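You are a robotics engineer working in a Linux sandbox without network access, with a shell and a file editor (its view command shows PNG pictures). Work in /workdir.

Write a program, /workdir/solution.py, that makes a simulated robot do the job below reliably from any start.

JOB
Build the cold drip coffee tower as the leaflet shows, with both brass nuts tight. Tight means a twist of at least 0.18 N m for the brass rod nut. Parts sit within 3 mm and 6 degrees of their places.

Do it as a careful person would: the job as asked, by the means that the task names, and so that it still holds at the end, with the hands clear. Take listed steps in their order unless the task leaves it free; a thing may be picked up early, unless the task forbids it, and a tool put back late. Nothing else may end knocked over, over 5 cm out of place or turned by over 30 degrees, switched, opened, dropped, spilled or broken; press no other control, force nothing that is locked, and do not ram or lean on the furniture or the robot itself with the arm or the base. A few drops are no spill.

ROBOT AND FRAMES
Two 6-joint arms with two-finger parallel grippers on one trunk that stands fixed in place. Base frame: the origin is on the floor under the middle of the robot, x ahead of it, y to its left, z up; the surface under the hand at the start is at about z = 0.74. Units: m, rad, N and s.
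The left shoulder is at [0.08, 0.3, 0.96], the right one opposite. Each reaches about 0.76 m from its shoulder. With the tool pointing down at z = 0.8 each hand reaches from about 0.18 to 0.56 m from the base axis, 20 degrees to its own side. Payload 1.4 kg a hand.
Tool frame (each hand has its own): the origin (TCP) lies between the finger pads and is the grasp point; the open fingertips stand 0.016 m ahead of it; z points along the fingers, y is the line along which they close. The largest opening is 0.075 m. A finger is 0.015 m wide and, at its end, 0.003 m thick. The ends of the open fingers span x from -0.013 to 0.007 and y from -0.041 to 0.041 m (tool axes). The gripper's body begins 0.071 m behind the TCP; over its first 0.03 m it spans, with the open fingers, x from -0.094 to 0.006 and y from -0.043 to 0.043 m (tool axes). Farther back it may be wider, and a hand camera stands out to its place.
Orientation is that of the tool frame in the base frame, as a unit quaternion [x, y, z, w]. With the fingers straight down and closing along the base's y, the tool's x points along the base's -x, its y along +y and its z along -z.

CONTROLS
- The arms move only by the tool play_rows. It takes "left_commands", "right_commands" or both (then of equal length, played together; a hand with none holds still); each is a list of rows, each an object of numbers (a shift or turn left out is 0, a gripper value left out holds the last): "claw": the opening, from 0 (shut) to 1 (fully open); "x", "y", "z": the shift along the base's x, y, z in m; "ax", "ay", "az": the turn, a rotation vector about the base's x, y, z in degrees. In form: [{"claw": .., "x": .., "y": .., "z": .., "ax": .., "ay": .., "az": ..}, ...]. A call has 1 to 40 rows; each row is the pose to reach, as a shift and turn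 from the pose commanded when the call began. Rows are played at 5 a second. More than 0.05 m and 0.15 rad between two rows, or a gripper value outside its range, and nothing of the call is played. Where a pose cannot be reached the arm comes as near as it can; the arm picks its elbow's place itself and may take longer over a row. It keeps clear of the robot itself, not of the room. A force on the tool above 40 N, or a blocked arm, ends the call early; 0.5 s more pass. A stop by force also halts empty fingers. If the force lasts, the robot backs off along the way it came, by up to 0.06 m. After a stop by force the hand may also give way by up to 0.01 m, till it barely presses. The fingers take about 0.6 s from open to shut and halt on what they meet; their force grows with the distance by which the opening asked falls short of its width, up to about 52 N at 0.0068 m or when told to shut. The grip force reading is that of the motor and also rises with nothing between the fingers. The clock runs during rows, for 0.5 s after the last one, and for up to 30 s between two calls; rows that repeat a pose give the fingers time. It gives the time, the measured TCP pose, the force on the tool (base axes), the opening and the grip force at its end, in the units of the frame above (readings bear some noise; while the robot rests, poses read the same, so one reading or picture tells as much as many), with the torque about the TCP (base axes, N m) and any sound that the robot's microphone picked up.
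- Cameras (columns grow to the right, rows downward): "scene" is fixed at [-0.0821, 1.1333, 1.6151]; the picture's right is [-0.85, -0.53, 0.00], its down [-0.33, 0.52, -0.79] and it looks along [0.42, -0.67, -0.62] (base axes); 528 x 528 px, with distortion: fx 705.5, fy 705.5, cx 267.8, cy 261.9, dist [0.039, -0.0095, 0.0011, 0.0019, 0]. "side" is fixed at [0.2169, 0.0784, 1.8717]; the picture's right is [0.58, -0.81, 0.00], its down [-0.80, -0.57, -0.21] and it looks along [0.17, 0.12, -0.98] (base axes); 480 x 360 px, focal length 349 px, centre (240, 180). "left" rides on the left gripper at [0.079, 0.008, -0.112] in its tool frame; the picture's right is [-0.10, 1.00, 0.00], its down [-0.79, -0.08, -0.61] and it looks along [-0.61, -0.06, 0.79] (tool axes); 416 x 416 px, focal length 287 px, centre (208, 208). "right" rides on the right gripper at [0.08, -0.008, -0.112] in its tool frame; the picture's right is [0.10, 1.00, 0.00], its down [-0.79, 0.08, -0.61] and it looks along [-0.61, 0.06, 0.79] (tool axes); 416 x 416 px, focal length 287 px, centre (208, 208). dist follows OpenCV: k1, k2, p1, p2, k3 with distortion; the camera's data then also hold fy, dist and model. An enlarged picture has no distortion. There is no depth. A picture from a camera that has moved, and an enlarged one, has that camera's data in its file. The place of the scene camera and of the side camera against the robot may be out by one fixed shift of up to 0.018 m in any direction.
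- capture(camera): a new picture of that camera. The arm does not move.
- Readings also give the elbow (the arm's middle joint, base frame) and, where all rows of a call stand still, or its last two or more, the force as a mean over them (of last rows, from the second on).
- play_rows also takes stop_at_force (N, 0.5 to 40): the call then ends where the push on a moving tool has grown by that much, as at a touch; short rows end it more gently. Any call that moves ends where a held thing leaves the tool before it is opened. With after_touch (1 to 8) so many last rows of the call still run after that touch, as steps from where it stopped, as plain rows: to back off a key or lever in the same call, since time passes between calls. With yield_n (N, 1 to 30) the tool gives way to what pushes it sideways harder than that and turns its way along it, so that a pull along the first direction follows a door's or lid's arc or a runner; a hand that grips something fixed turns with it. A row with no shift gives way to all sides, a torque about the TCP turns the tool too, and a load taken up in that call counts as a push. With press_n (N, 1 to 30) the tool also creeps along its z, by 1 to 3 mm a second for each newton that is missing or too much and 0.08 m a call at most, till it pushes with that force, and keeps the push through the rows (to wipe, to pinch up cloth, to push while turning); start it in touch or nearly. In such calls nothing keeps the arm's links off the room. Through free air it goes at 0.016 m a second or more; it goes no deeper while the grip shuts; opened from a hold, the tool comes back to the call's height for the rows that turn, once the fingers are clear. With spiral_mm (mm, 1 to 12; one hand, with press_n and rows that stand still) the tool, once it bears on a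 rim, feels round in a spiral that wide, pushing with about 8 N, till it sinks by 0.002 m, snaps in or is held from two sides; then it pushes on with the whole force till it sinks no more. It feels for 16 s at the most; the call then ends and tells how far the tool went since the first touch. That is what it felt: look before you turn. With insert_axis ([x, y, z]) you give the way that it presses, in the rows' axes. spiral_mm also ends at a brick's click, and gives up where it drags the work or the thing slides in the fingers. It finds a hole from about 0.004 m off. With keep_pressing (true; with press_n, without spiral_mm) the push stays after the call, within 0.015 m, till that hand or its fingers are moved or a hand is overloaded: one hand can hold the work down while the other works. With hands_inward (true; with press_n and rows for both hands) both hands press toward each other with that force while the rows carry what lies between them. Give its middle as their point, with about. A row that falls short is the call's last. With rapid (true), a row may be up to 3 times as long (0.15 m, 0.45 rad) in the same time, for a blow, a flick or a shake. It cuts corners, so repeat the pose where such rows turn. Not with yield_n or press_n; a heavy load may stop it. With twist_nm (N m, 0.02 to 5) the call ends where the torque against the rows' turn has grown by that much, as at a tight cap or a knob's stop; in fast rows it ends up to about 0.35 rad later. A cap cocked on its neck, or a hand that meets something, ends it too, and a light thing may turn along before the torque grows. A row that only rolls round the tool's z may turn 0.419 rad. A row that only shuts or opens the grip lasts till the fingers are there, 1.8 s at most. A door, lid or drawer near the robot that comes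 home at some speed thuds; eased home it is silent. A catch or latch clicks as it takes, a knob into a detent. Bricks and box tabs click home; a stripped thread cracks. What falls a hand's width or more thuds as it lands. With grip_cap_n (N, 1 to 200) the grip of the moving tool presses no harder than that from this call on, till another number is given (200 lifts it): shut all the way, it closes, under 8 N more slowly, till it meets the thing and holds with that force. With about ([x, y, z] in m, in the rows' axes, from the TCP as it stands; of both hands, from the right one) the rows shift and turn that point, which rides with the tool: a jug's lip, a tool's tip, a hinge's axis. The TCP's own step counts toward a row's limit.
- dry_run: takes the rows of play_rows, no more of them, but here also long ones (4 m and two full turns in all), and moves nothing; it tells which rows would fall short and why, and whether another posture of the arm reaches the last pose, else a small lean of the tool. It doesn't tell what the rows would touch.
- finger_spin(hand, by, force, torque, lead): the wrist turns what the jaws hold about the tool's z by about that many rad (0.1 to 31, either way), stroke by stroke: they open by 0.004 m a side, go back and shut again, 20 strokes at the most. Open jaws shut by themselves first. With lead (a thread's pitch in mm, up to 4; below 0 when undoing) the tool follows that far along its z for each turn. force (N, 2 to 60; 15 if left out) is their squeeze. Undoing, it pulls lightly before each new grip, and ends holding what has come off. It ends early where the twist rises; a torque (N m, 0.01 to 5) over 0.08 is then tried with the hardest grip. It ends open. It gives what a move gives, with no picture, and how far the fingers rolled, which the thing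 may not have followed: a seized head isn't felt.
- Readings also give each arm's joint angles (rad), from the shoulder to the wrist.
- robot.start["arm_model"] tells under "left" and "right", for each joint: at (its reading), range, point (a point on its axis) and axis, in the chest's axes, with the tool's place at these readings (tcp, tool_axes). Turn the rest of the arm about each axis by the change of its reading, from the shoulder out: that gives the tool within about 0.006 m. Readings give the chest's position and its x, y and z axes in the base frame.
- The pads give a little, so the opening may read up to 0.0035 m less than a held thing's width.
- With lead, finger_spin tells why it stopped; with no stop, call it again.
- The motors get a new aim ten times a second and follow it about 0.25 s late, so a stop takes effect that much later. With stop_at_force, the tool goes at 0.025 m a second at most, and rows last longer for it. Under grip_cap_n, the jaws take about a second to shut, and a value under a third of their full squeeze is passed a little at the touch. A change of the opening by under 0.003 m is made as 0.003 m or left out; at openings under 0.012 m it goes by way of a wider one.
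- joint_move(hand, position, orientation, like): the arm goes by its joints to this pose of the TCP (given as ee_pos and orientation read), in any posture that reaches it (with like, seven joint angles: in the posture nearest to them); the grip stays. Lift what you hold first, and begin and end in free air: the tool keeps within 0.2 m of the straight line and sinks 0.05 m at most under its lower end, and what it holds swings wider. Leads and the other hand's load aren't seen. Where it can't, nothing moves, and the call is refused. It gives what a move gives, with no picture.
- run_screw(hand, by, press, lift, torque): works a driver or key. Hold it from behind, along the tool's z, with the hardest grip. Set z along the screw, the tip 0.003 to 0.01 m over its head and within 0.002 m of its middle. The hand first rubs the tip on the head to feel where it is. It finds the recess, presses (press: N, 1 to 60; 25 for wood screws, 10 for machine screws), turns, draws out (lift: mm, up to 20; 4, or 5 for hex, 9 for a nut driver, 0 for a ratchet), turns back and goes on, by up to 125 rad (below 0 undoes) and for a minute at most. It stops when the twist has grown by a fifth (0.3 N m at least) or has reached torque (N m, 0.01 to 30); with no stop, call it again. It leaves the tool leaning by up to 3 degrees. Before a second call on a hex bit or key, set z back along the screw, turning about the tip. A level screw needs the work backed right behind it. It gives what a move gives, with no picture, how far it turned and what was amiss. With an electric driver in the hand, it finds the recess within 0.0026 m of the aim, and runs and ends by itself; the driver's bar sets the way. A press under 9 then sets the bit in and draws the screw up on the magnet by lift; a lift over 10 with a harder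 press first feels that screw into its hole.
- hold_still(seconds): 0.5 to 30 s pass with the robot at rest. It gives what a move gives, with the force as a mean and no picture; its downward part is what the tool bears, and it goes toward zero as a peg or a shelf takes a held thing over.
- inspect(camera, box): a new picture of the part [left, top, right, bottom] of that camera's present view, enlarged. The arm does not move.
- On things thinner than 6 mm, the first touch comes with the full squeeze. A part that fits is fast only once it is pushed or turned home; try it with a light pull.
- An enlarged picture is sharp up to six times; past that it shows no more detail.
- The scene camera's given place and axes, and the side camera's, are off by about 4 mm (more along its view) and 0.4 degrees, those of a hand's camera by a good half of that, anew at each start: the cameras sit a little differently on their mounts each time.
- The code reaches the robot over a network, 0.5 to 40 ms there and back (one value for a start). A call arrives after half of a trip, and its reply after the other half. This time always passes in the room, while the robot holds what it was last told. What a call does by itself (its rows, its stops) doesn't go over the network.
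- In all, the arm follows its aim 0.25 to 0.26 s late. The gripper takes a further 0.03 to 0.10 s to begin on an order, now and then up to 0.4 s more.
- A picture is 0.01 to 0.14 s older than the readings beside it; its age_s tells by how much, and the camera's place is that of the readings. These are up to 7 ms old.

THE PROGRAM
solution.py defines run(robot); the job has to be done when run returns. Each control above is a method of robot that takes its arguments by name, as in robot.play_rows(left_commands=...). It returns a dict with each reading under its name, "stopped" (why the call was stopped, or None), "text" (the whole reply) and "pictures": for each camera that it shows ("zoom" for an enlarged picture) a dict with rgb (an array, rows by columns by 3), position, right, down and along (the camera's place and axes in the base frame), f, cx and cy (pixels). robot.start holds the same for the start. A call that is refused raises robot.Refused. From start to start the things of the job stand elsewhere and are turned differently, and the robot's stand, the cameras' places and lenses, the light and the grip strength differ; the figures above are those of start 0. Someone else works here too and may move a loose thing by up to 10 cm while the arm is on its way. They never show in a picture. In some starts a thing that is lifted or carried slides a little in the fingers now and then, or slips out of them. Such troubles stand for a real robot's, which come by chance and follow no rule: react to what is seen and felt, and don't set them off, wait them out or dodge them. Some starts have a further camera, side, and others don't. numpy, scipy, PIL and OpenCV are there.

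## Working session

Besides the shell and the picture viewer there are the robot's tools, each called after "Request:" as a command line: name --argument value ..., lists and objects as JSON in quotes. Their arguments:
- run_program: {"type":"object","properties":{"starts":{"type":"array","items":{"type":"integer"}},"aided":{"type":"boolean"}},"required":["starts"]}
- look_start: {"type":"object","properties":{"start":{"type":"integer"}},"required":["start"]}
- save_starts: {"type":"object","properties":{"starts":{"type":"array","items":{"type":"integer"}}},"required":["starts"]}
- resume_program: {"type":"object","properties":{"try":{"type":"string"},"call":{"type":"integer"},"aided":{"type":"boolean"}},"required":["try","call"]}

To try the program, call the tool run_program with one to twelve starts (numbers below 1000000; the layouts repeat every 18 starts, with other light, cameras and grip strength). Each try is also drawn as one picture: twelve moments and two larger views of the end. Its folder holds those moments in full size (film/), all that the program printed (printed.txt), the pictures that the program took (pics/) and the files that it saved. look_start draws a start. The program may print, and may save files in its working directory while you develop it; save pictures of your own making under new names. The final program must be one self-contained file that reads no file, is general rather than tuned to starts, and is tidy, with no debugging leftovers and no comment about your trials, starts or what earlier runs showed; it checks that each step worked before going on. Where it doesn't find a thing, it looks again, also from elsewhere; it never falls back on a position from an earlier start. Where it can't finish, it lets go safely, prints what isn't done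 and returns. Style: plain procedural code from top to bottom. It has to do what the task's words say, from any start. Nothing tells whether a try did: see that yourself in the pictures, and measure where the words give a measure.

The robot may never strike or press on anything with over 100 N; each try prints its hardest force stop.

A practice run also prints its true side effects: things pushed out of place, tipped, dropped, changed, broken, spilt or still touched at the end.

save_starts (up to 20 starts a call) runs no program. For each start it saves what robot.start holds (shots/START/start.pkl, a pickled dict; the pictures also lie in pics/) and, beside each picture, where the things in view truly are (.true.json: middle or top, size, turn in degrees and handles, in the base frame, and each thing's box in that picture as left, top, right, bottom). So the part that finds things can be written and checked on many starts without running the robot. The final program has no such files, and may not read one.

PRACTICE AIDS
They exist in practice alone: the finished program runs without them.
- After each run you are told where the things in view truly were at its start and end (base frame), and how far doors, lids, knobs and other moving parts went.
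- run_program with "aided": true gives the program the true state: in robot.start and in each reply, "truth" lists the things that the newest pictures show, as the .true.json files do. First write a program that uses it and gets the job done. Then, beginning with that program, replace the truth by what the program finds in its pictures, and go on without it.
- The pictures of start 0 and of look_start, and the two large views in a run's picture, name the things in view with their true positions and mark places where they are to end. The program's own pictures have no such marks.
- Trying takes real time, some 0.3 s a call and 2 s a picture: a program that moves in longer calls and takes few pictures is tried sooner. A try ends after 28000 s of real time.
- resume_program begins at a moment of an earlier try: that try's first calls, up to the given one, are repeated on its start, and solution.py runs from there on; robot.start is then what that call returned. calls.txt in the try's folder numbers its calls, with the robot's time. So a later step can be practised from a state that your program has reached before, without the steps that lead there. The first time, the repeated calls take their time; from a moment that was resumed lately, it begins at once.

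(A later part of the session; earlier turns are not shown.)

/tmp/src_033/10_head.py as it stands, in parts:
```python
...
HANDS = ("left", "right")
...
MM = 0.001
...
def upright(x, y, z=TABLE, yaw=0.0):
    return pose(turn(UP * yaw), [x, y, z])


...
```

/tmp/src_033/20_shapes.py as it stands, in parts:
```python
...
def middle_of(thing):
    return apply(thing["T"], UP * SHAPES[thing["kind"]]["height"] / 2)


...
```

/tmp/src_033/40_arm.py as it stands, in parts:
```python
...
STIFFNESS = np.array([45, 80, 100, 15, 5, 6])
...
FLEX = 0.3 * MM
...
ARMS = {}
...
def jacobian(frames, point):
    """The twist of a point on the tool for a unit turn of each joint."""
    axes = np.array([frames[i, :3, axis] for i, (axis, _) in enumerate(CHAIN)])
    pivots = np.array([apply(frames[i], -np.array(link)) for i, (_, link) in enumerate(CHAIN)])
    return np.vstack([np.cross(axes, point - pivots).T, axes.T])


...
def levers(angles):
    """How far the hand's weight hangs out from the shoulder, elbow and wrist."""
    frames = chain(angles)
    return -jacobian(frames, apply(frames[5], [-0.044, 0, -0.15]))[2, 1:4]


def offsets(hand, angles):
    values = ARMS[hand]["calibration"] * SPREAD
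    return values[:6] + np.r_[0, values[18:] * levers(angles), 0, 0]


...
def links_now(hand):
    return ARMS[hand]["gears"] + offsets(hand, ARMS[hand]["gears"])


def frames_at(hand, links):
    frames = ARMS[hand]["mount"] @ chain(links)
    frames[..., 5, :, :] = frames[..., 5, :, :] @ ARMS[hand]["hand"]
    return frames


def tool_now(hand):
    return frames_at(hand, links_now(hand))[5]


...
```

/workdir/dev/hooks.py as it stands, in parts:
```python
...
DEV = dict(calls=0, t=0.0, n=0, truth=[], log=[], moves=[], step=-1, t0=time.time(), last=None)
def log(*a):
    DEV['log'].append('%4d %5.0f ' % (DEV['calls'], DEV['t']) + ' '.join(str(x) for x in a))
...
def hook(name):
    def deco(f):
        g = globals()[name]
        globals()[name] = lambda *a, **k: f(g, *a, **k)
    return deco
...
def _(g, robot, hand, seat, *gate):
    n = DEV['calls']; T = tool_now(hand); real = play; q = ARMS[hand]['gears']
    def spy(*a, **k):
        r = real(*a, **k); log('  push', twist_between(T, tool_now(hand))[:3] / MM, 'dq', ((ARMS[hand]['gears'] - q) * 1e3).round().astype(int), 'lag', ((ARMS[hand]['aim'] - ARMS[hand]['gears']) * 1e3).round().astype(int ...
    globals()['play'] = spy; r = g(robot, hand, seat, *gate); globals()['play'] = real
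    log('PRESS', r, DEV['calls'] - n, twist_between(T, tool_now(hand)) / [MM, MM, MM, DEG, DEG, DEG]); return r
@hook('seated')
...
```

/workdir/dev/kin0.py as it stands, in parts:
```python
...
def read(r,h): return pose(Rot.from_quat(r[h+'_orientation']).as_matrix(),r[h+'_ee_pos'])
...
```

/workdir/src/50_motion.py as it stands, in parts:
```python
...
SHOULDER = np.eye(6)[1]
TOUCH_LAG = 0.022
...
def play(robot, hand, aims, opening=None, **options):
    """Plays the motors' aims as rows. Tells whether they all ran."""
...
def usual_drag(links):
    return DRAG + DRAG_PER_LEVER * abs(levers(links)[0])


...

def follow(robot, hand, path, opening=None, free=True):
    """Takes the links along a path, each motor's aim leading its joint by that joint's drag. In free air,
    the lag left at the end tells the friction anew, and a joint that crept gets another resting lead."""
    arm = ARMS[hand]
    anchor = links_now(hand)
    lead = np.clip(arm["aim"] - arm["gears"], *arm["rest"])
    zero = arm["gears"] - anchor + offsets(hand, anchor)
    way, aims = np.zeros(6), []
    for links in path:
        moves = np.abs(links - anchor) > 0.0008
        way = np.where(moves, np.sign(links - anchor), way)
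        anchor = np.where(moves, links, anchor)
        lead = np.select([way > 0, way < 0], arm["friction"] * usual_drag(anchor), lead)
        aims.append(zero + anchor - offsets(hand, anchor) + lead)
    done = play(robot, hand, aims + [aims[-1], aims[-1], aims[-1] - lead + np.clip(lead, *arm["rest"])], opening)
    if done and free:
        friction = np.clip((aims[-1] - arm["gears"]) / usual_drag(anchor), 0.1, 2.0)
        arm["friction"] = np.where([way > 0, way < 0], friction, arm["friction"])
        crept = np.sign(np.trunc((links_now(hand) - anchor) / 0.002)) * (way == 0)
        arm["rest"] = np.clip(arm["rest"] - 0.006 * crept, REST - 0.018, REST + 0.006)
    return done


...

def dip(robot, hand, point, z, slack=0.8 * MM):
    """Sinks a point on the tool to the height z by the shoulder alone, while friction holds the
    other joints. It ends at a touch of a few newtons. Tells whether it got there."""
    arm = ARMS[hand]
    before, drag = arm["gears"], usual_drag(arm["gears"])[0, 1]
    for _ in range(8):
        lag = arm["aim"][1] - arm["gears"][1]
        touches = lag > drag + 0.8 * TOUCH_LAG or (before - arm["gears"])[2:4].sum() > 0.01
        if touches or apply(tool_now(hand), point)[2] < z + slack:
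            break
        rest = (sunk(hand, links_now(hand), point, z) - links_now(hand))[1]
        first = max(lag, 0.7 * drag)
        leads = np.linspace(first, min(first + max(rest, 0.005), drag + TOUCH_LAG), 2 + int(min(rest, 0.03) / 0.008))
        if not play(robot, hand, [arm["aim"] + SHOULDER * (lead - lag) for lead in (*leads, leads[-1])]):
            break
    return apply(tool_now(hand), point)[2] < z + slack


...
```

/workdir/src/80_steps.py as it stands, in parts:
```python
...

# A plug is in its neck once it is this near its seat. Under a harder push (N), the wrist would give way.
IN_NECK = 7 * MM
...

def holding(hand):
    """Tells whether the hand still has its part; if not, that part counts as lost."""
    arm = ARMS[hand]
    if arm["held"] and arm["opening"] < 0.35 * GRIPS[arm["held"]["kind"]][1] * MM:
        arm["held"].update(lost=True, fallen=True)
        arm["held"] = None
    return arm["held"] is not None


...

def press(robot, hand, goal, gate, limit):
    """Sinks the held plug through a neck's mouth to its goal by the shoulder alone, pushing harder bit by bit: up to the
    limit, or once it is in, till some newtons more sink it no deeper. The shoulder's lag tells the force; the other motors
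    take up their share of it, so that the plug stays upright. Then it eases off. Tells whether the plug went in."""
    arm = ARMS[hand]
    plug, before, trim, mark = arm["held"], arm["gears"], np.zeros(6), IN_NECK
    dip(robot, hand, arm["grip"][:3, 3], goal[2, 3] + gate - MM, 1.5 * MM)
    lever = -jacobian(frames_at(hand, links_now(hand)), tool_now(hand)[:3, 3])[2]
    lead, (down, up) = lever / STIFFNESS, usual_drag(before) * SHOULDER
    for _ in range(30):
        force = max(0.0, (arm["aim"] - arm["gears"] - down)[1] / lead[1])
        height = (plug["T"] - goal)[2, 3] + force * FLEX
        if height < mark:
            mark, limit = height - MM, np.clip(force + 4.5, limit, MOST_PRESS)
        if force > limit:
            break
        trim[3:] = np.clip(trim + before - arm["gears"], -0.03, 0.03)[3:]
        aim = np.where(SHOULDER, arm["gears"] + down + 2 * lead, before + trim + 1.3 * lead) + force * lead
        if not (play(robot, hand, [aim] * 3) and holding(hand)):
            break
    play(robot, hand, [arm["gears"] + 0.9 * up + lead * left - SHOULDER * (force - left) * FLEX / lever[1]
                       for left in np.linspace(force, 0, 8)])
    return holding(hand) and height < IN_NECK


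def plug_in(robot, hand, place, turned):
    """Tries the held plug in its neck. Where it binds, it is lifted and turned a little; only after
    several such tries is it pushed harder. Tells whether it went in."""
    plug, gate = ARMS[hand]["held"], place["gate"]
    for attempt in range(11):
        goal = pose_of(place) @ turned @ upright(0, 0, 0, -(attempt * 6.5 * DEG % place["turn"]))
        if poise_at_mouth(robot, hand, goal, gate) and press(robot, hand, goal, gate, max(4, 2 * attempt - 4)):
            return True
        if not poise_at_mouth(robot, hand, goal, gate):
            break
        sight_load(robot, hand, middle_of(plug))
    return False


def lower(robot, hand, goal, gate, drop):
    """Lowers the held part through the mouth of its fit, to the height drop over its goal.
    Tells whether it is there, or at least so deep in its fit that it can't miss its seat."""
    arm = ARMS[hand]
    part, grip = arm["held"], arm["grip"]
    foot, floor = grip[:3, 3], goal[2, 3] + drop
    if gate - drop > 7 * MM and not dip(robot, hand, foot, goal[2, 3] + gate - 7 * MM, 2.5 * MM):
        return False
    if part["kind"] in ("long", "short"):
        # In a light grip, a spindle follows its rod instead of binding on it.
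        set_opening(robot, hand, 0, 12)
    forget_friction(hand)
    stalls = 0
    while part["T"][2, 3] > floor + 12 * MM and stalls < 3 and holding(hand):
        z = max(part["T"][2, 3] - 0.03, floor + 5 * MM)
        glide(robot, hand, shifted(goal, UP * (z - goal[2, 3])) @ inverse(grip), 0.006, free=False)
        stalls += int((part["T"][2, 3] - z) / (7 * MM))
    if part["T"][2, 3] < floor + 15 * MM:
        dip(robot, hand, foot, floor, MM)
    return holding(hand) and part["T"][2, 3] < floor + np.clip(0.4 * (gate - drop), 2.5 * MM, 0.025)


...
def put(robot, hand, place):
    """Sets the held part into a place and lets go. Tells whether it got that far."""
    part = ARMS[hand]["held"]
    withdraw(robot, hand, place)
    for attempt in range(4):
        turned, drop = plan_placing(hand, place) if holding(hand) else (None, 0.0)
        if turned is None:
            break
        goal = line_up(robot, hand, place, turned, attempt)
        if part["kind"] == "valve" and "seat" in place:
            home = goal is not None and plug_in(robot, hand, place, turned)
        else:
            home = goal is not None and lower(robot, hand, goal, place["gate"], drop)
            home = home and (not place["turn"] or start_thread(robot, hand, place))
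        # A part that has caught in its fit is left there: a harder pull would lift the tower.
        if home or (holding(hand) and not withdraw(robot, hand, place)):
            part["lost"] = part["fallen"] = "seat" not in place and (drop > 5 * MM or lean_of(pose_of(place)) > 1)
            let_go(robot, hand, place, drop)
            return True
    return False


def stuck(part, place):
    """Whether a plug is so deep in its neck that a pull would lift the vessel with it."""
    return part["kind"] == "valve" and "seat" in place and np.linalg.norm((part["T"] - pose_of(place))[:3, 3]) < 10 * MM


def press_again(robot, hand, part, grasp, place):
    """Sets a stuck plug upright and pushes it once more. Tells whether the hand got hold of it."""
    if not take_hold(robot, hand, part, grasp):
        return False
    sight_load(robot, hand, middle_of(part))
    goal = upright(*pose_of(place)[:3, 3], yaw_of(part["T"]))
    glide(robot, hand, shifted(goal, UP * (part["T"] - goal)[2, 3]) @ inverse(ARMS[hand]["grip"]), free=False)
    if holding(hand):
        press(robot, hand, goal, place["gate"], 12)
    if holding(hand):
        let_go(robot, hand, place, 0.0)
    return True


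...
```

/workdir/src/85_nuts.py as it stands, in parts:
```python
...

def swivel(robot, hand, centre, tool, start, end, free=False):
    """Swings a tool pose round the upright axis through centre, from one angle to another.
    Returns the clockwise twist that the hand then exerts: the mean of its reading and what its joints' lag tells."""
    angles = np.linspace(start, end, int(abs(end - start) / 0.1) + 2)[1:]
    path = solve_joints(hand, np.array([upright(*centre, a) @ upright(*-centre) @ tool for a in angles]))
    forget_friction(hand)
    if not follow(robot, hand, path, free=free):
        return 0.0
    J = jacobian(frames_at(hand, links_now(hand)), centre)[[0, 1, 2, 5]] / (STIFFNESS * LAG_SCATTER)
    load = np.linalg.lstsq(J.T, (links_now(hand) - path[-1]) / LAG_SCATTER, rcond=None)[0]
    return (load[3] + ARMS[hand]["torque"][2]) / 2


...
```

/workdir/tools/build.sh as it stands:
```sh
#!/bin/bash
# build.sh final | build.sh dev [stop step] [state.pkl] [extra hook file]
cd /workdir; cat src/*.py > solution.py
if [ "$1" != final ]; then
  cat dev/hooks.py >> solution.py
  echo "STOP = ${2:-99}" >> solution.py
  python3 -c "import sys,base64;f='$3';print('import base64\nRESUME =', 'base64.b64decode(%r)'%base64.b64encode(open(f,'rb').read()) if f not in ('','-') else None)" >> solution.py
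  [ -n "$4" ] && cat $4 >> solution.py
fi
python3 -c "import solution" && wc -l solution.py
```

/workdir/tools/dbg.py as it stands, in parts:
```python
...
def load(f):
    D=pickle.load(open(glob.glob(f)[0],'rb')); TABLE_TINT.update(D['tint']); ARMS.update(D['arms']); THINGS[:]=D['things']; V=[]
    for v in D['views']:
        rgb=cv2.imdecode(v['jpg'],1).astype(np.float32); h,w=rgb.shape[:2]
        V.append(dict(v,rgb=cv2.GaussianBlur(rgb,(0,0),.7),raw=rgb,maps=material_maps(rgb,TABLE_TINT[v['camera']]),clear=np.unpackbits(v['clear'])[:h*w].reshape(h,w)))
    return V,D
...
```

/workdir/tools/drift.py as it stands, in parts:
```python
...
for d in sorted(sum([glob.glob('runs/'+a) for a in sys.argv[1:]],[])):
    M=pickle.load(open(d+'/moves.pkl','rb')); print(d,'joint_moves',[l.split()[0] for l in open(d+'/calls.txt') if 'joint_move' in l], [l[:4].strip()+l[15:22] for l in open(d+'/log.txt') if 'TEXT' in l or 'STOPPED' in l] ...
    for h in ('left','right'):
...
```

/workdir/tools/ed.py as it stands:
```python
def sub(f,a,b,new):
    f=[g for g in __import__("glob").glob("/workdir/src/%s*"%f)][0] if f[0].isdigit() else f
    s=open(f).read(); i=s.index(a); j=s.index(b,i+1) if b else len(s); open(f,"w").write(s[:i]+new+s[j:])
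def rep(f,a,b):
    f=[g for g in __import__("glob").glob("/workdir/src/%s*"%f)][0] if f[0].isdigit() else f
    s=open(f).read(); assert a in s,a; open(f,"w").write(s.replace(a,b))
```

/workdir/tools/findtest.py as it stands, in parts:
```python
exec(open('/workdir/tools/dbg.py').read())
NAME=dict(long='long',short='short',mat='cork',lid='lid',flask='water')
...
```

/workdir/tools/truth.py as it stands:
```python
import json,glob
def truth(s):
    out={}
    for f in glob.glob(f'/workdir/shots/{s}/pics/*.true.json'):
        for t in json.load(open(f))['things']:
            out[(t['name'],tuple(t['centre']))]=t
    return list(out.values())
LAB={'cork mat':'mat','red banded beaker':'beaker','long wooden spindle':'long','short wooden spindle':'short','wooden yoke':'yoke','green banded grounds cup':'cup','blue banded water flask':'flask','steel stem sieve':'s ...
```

```bash
cd /workdir && cat > /tmp/m.py <<'EOF'
import pickle,numpy as np,glob,re
exec(open('tools/dbg.py').read())
for f in sorted(glob.glob('runs/03[245]_*/moves.pkl')):
    M=pickle.load(open(f,'rb')); out=[]
    D=[(int(l.split()[0]),l.split()[3],int(l.split()[4]),float(l.split()[5]),[int(x) for x in re.findall(r'-?\d+',l.split('lag')[1])]) for l in open(f.replace('moves.pkl','log.txt')) if ' dip ' in l]
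    for h in HANDS:
        R={1:[],-1:[]}
        for m in M:
            P=np.vstack([m['q0'],m['path']]); st=(P[-1]-P[max(0,len(P)-4)])[1]
            if m['hand']==h and m['free'] and abs(st)>0.01 and np.sign(st)==np.sign((P[-1]-P[-2])[1]):
                k=0 if st>0 else 1; u=usual_drag(P[-1])[k,1]
                if abs(levers(P[-1])[0])>0.2: R[int(np.sign(st))].append((m['drag'][k,1]-(m['q1']-P[-1])[1])/u)
        ex=[]
        for c,ok,n,z,lag in D:
            m=[m for m in M if m['call']<=c][-1]
            if m['hand']==h and ok=='True' and n: ex.append(lag[1]-usual_drag(m['q1'])[0,1]*1e3)
        out.append('%s dn %.2f up %.2f dip+ %3.0f %3.0f'%(h[0],np.median(R[1]),np.median(R[-1]),*np.percentile(ex,(50,80))))
    print(f[5:17],' | '.join(out))
EOF
python3 /tmp/m.py; for a in "142 460 602" "153 412 497" "153 1339 1500" "143 445 529" "155 381 430"; do set -- $a; echo == $a;  awk -v a=$2 -v b=$3 '$1>a && $1<=b' runs/035_start$1/log.txt | grep -B2 "lower " | grep -v "poise\|^--\|opening" | sed 's/  */ /g; s/yaw.*//' | cut -c1-110; done
```

```text
032_start126 l dn 1.00 up 1.11 dip+   1   4 | r dn 1.08 up 1.06 dip+   1   3
032_start128 l dn 1.18 up 1.06 dip+   4   8 | r dn 1.07 up 0.94 dip+   4   5
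032_start129 l dn 1.09 up 1.13 dip+   3   7 | r dn 1.03 up 1.04 dip+   4   8
032_start131 l dn 1.13 up 1.06 dip+   3   6 | r dn 0.97 up 1.05 dip+  -3  -1
032_start132 l dn 1.17 up 1.05 dip+   5   8 | r dn 0.95 up 1.08 dip+  -0   4
032_start133 l dn 0.96 up 1.52 dip+  -2   3 | r dn 0.95 up 1.05 dip+   0   3
032_start135 l dn 1.08 up 1.11 dip+   2   4 | r dn 0.76 up 1.63 dip+  -5   2
032_start136 l dn 0.99 up 1.17 dip+   1   5 | r dn 1.01 up 1.02 dip+  -1   3
034_start137 l dn 0.99 up 1.03 dip+   3   5 | r dn 1.12 up 1.09 dip+   3   4
034_start138 l dn 1.05 up 1.16 dip+   4   5 | r dn 1.00 up 1.00 dip+   2   4
034_start139 l dn 1.12 up 1.10 dip+   3   6 | r dn 1.07 up 1.12 dip+   2   4
034_start140 l dn 1.02 up 1.00 dip+   2   4 | r dn 1.06 up 1.03 dip+   3   4
034_start145 l dn 1.00 up 0.90 dip+   1   5 | r dn 0.98 up 1.05 dip+   4   7
034_start148 l dn 1.10 up 1.06 dip+   2   5 | r dn 0.99 up 1.10 dip+   1   2
034_start152 l dn 1.13 up 0.99 dip+   4   8 | r dn 1.03 up 1.14 dip+  -1   4
034_start231 l dn 1.07 up 1.14 dip+   1   5 | r dn 1.12 up 1.07 dip+   2   4
035_start142 l dn 1.01 up 1.01 dip+   1   6 | r dn 1.00 up 1.10 dip+   1   3
035_start143 l dn 1.00 up 1.01 dip+   3   8 | r dn 1.05 up 1.01 dip+   3   6
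035_start144 l dn 1.09 up 1.11 dip+   4   6 | r dn 1.02 up 0.98 dip+   2   5
035_start147 l dn 1.17 up 1.09 dip+   4   7 | r dn 0.97 up 1.10 dip+   0   2
035_start149 l dn 1.08 up 1.08 dip+   1   5 | r dn 0.98 up 1.01 dip+   2   3
035_start153 l dn 1.04 up 1.05 dip+   3   5 | r dn 1.03 up 1.11 dip+   0   5
035_start155 l dn 1.03 up 1.05 dip+   2   4 | r dn 1.10 up 1.10 dip+   3   4
035_start249 l dn 1.09 up 1.12 dip+   2   5 | r dn 1.06 up 1.08 dip+   3   5
== 142 460 602
 490 824 refit spreader 2 [ 0.3 -0.4 167.1] lean [-0.6 1. ] 
 493 829 dip False 2 5.6 dq [ 1 3 -1 -1 0 0] lag [-2 42 5 12 -4 -2]
 493 829 lower False 3 [ 1.7 -0.2 5.6 0.2 -0.3 0.3] F [-4.8, -2.8, 5.4]
 512 847 refit spreader 2 [ -1.4 0. 163.9] lean [-0.5 0.2] 
 515 853 dip False 3 5.2 dq [ -1 18 0 -10 0 0] lag [ 6 43 6 13 13 8]
 515 853 lower False 3 [ 1.7 -0.1 5.2 0.2 0.3 -0.3] F [-4.8, -2.6, 5.6]
 526 862 refit spreader 2 [ 1.9 -0.3 163.3] lean [-0.2 1.5] 
 529 869 dip False 3 5.0 dq [ 0 18 0 -8 6 0] lag [-6 43 6 17 7 -4]
 529 869 lower False 3 [ 1.9 1. 5. -0.3 -1.2 0.1] F [-6.9, -4.4, 5.0]
 541 879 refit spreader 2 [ -1.6 -1. 165. ] lean [-0.7 0.8] 
 544 885 dip False 2 5.7 dq [1 2 0 0 0 2] lag [ 3 43 2 8 7 5]
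 544 885 lower False 3 [ 0. 1.4 5.7 0.2 -0.2 -0. ] F [-6.2, -4.6, 4.8]
 556 897 refit spreader 2 [-382.9 -22.8 23. ] lean [1.6 0. ] 
 561 906 dip False 4 2.4 dq [ 3 8 0 -15 2 0] lag [-3 39 -3 17 -7 5]
 561 906 lower True 5 [-2.4 0.3 2.4 0.2 -0. -0.2] F [-5.6, 1.7, 8.7]
 592 955 refit spreader 2 [ -0.1 -0.3 166. ] lean [-0.7 0.5] 
 595 960 dip True 2 1.0 dq [-2 3 1 -2 -3 0] lag [ 5 25 0 10 8 6]
 595 960 lower True 3 [-0.9 -0.2 1. -0.2 0.3 -0.1] F [-1.2, -0.9, 1.7]
== 153 412 497
 447 740 refit spreader 2 [ -1.8 0.2 165.6] lean [-0.4 2.2] 
 453 748 dip False 5 2.5 dq [-1 2 -1 1 0 0] lag [ 4 47 -3 11 8 -1]
 453 748 lower False 6 [ 0.2 0.7 2.5 -0.1 0.3 0.4] F [-8.4, 6.7, 1.2]
 466 761 refit spreader 2 [ -2.1 0.1 165.1] lean [0.2 1.3] 
 471 769 dip False 4 3.6 dq [ 0 8 -3 0 0 0] lag [ 7 47 4 7 15 -5]
 471 769 lower False 5 [ 0.4 -0.1 3.6 0.2 -0.1 0.3] F [-7.9, 5.9, 2.7]
 486 784 refit spreader 2 [ -0.4 0.7 163.5] lean [ 0.5 -0.9] 
 491 791 dip True 5 0.9 dq [ 0 22 -3 3 3 0] lag [ 6 39 8 6 6 8]
 491 791 lower True 5 [-1.2 -0.2 0.9 0.2 2. -0. ] F [-4.1, 3.3, 3.0]
== 153 1339 1500
1395 2279 dip False 3 5.5 dq [-2 2 0 -4 -2 0] lag [ -3 46 10 2 -10 2]
1395 2279 lower False 4 [-0.6 -1.5 5.5 0.2 -0.2 -0.4] F [-3.4, 3.4, 4.7]
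1416 2304 dip False 3 5.4 dq [-1 4 -2 -3 -1 0] lag [ -6 45 9 8 -12 2]
1416 2304 lower False 4 [ 0.9 -1. 5.4 0. -0.3 -0.3] F [-6.6, 5.4, 2.3]
1443 2334 dip False 3 5.3 dq [-3 15 -2 -3 -1 0] lag [-1 46 4 7 10 7]
1443 2334 lower False 3 [-0.3 -1.8 5.3 -0.1 -0.5 -0.1] F [-3.5, 3.8, 4.2]
1470 2366 dip True 4 0.9 dq [ 1 4 -3 1 0 0] lag [-3 33 4 1 7 -8]
1470 2366 lower True 5 [-0.7 -1.2 0.9 0.3 0.4 -0.2] F [-3.6, 3.5, 1.9]
== 143 445 529
 480 815 refit short 2 [ 69.5 -0.5 208.9] lean [0.6 1.1] 
 483 821 dip False 3 5.3 dq [ 0 21 2 -5 0 0] lag [ 7 44 1 14 -7 7]
 483 821 lower False 3 [ 0.8 -0.3 80.3 0.1 -0.4 0.1] F [-5.5, 5.3, 4.1]
 499 835 refit short 2 [ 69.7 -1. 208.6] lean [0.7 0.7] 
 502 841 dip False 3 4.9 dq [ 0 20 2 -2 0 0] lag [ 5 45 4 11 -8 -14]
 502 841 lower False 3 [ 0.6 -0.1 79.9 0. 0.1 -0.1] F [-5.6, 5.9, 3.6]
 522 864 dip True 2 0.3 dq [-2 23 0 -3 -5 0] lag [ 4 24 7 4 9 5]
 522 864 lower True 7 [-0.6 2.3 0.3 1. 0.9 0. ] F [-0.6, 0.9, 3.3]
== 155 381 430
 406 706 refit spreader 2 [ 0.1 1. 165.5] lean [-1.2 -0.2] 
 409 712 dip False 2 5.3 dq [ 1 1 1 -1 0 0] lag [ 9 44 11 -6 10 -1]
 409 712 lower False 3 [-0.4 -2. 5.3 -0.3 0.3 0.2] F [-2.5, -2.5, 4.6]
 421 722 refit spreader 2 [ 0.4 0.2 167.3] lean [-0.6 1.3] 
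 424 728 dip True 2 0.2 dq [ 0 7 1 0 -2 0] lag [-6 25 -2 6 -6 2]
 424 728 lower True 3 [-1.8 -0.1 0.2 -0. 0.8 -0.3] F [-4.6, -1.2, 0.4]
```

```bash
cd /workdir && for a in "142 -71" "147 -16" "149 -87" "153 -64" "143 -23" "144 -66" "155 -12" "249 -13"; do set -- $a; echo -n "$1 true turn $2: "; awk '/STEP 13/{p=1} /STEP 14/{p=0} p' runs/035_start$1/log.txt | grep "refit flask" | sed 's/.*yaw \([-0-9.]*\) .*/\1/' | awk 'NR==1{a=$1} {b=$1} END {print b-a}'; done; ls runs/035_start153 | grep "^o1[12].*valve" | tr '\n' ' '
```

```text
142 true turn -71: -36.1
147 true turn -16: -5.9
149 true turn -87: -65.3
153 true turn -64: -42.9
143 true turn -23: -23.7
144 true turn -66: -66.2
155 true turn -12: -12.1
249 true turn -13: -13.6
o1128_valve.jpg o1130_valve.jpg o1145_valve.jpg o1153_valve.jpg o1170_valve.jpg o1186_valve.jpg o1200_valve.jpg o1217_valve.jpg o1236_valve.jpg o1276_valve.jpg 
```

View /workdir/runs/035_start153/o1186_valve.jpg

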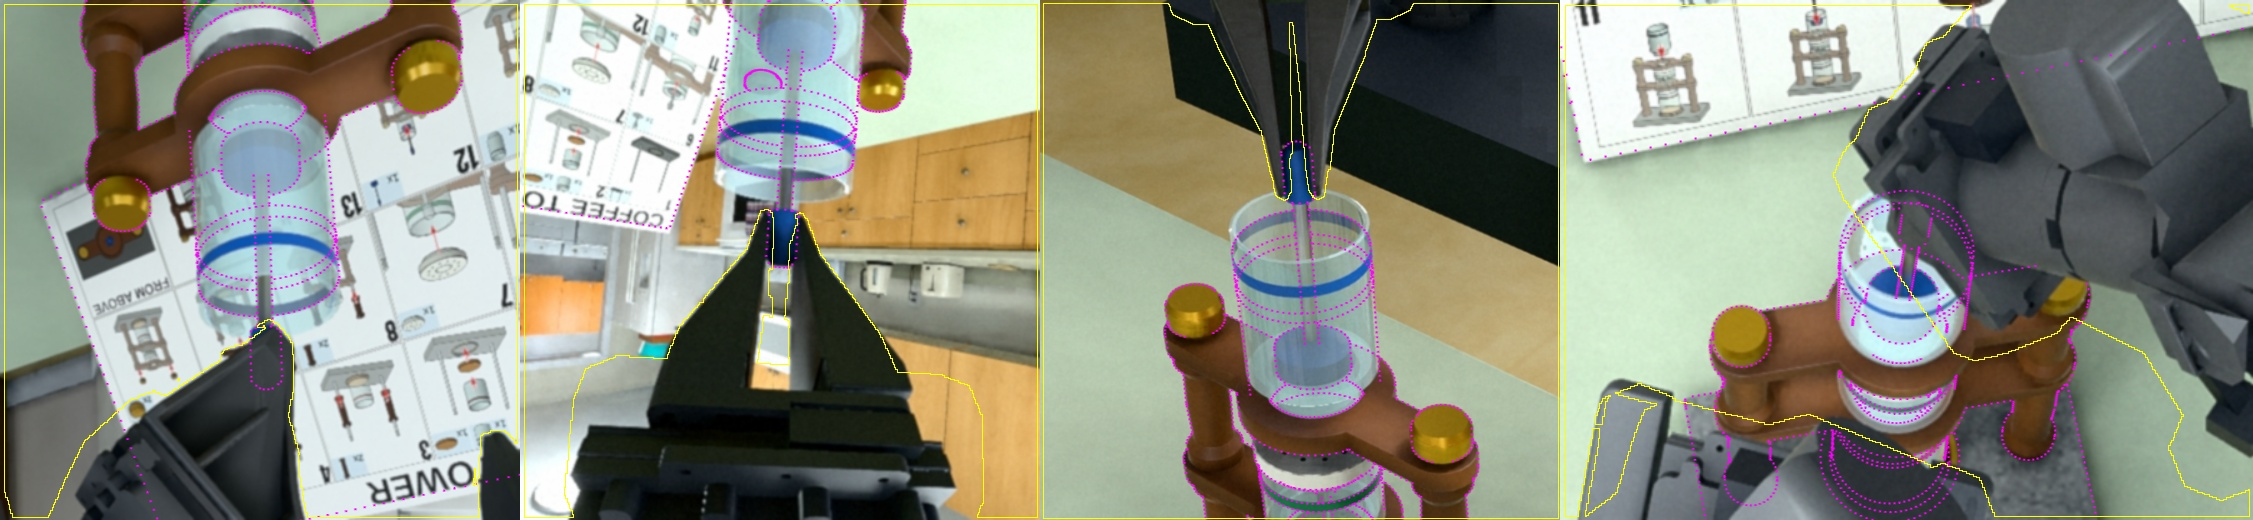

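```bash
cd /workdir && cp -r src /tmp/src_035 && cat > /tmp/e5.py <<'EOF'
exec(open('/workdir/tools/ed.py').read())
rep('50','''def follow(robot, hand, path, opening=None, free=True):
    """Takes the links along a path, each motor's aim leading its joint by that joint's drag. In free air,
    the lag left at the end tells the friction anew, and a joint that crept gets another resting lead."""''',
'''def push_levers(hand):
    """Each joint's torque for a newton of downward push by the tool."""
    return -jacobian(frames_at(hand, links_now(hand)), tool_now(hand)[:3, 3])[2]


def follow(robot, hand, path, opening=None, free=True, push=0.0):
    """Takes the links along a path, each motor's aim leading its joint by that joint's drag and its share of a downward push.
    In free air, the lag left at the end tells the friction anew, and a joint that crept gets another resting lead."""''')
rep('50','''    zero = arm["gears"] - anchor + offsets(hand, anchor)
''','''    zero = arm["gears"] - anchor + offsets(hand, anchor) + push * push_levers(hand) / STIFFNESS
''')
rep('50','''def dip(robot, hand, point, z, slack=0.8 * MM):''','''def dip(robot, hand, point, z, slack=0.8 * MM, firmness=1.0):''')
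rep('50','''    before, drag = arm["gears"], usual_drag(arm["gears"])[0, 1]
''','''    before, drag, touch = arm["gears"], usual_drag(arm["gears"])[0, 1], firmness * TOUCH_LAG
''')
rep('50','drag + 0.8 * TOUCH_LAG','drag + 0.8 * touch')
rep('50','drag + TOUCH_LAG)','drag + touch)')
rep('85','''def swivel(robot, hand, centre, tool, start, end, free=False):''','''def swivel(robot, hand, centre, tool, start, end, free=False, push=0.0):''')
rep('85','follow(robot, hand, path, free=free)','follow(robot, hand, path, free=free, push=push)')
sub('80','# A plug is in its neck','def holding(','''# Under a harder push (N), the wrist would give way.
MOST_PRESS = 21


''')
sub('80','def press(','def lower(','''def press(robot, hand, goal, inside, limit):
    """Pushes the held plug toward its goal by the shoulder alone, harder bit by bit: up to the limit, or once it is nearer
    than inside, till some newtons more sink it no deeper. The shoulder's lag tells the force; the other motors take up
    their share of it, so that the plug stays upright. Returns the last force, and whether the plug still binds."""
    arm = ARMS[hand]
    plug, before, trim, mark = arm["held"], arm["gears"], np.zeros(6), inside
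    lead, down = push_levers(hand) / STIFFNESS, usual_drag(before)[0] * SHOULDER
    for _ in range(30):
        force = max(0.0, (arm["aim"] - arm["gears"] - down)[1] / lead[1])
        height = (plug["T"] - goal)[2, 3] + force * FLEX
        if height < mark:
            mark, limit = height - MM, min(force + 5.5, MOST_PRESS)
        if force > limit:
            break
        trim[3:] = np.clip(trim + before - arm["gears"], -0.03, 0.03)[3:]
        aim = np.where(SHOULDER, arm["gears"] + down + 2 * lead, before + trim + 1.3 * lead) + force * lead
        if not (play(robot, hand, [aim] * 3) and holding(hand)):
            break
    return force, holding(hand) and height > inside


def plug_in(robot, hand, goal, place, inside=7 * MM):
    """Pushes the held plug home, and eases off. One that binds is first twisted under a light push; it is
    never lifted, as the vessel would come along. Tells whether the hand still holds it."""
    arm = ARMS[hand]
    plug = arm["held"]
    dip(robot, hand, arm["grip"][:3, 3], goal[2, 3] + place["gate"] - MM, 1.5 * MM)
    if not holding(hand):
        return False
    force, binds = press(robot, hand, goal, inside, 4)
    centre, tool, angles = middle_of(plug), tool_now(hand), np.r_[0:5, 3.5:0:-1] * -place["turn"] / 4
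    for start, end in zip(angles, angles[1:]):
        if binds:
            swivel(robot, hand, centre, tool, start, end, push=5)
        if not (binds and holding(hand)):
            break
        force, binds = press(robot, hand, goal, inside, MOST_PRESS if end == angles[-1] else 4)
    lever, up = push_levers(hand), usual_drag(arm["gears"])[1] * SHOULDER
    play(robot, hand, [arm["gears"] + 0.9 * up + left * lever / STIFFNESS - SHOULDER * (force - left) * FLEX / lever[1]
                       for left in np.linspace(force, 0, 8)])
    return holding(hand)


''')
rep('80','def lower(robot, hand, goal, gate, drop):','def lower(robot, hand, goal, gate, drop, firmness):')
rep('80','gate - 7 * MM, 2.5 * MM):','gate - 7 * MM, 2.5 * MM, firmness):')
rep('80','dip(robot, hand, foot, floor, MM)','dip(robot, hand, foot, floor, MM, firmness)')
rep('80','plug_in(robot, hand, place, turned)\n','plug_in(robot, hand, goal, place)\n')
rep('80','lower(robot, hand, goal, place["gate"], drop)','lower(robot, hand, goal, place["gate"], drop, 1 + attempt / 4)')
rep('80','press(robot, hand, goal, place["gate"], 12)','plug_in(robot, hand, goal, place, (part["T"] - goal)[2, 3] / 2)')
rep('80','[:3, 3]) < 10 * MM','[:3, 3]) < 14 * MM')
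rep('/workdir/dev/hooks.py',"log('PRESS', r, DEV","log('PRESS', not r[1], DEV")
EOF
python3 /tmp/e5.py; cat > dev/x_twist.py <<'EOF'
@hook('press')
def _(g, robot, hand, *a):
    r = g(robot, hand, *a); robot.capture(camera='scene')
    T = {t['name'].split()[-1]: t for t in DEV['truth']}
    if 'valve' in T and 'flask' in T: log('TWIST', 'valve', T['valve']['yaw'], T['valve']['foot_top_z'], T['valve']['tilt'], 'flask', T['flask']['yaw'], T['flask']['foot_top_z'], T['flask']['tilt'], 'rel', (T['valve']['yaw'] - T['flask']['yaw'] + 11.25) % 22.5 - 11.25)
    return r
EOF
tools/build.sh dev 15 runs/035_start153/state14.pkl dev/x_twist.py
```

```text
2632 solution.py
```

Request:
resume_program --try "035_start153" --call 1121 --aided true

```text
start 153: the program ran to its end; ended at 1975 s after 45 calls; force stops 0; side effects: ct valve is still touched; picture: runs/036_start153/film.png
truly, at the start (base frame, m): cork mat middle [0.268, 0.23, 0.744], turned 127.0 degrees; red banded beaker middle [0.558, -0.328, 0.772], turned 78.0 degrees; long wooden spindle middle [0.417, 0.332, 0.784], turned -72.0 degrees; short wooden spindle middle [0.531, 0.403, 0.771], turned 48.0 degrees; wooden yoke middle [0.411, 0.199, 0.745], turned -75.0 degrees; long wooden spindle middle [0.522, -0.175, 0.784], turned 39.0 degrees; short wooden spindle middle [0.344, -0.481, 0.771], turned 82.0 degrees; wooden yoke middle [0.399, -0.317, 0.745], turned 109.0 degrees; green banded grounds cup middle [0.271, 0.077, 0.768], turned -116.0 degrees; blue banded water flask middle [0.578, 0.334, 0.783], turned -2.0 degrees; steel stem sieve middle [0.525, -0.492, 0.761], turned 129.0 degrees; white drip spreader middle [0.271, -0.233, 0.747], turned -39.0 degrees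; blue drip valve middle [0.578, -0.011, 0.792], turned 156.0 degrees; wooden flask lid middle [0.779, 0.215, 0.747], turned 58.0 degrees; brass rod nut middle [0.37, -0.191, 0.748], turned 167.0 degrees; brass rod nut middle [0.583, -0.203, 0.748], turned -158.0 degrees
truly, at the end (base frame, m): cork mat middle [0.455, -0.039, 0.764], turned 71.0 degrees; red banded beaker middle [0.455, -0.039, 0.801], turned 82.0 degrees; long wooden spindle middle [0.455, 0.03, 0.804], turned -90.0 degrees; short wooden spindle middle [0.455, 0.03, 0.889], turned -147.0 degrees; wooden yoke middle [0.455, -0.04, 0.853], turned -90.0 degrees; long wooden spindle middle [0.454, -0.11, 0.804], turned 44.0 degrees; short wooden spindle middle [0.454, -0.11, 0.889], turned 135.0 degrees; wooden yoke middle [0.454, -0.04, 0.925], turned 90.0 degrees; green banded grounds cup middle [0.456, -0.04, 0.87], turned -126.0 degrees; blue banded water flask middle [0.455, -0.039, 0.957], turned -45.0 degrees; steel stem sieve middle [0.456, -0.041, 0.867], turned -177.0 degrees; white drip spreader middle [0.457, -0.04, 0.899], turned -7.0 degrees; blue drip valve middle [0.453, -0.04, 0.98], turned 144.0 degrees; wooden flask lid middle [0.779, 0.215, 0.747], turned 58.0 degrees; brass rod nut middle [0.455, 0.03, 0.938], turned -160.0 degrees; brass rod nut middle [0.455, -0.11, 0.938], turned -134.0 degrees
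()[name] = lambda *a, **k: f(g, *a, **k)
                                      ~^^^^^^^^^^^^
TypeError: _() got an unexpected keyword argument 'push'

step 14 1166  1975 end real 2424 cpu 11 mem 141
```

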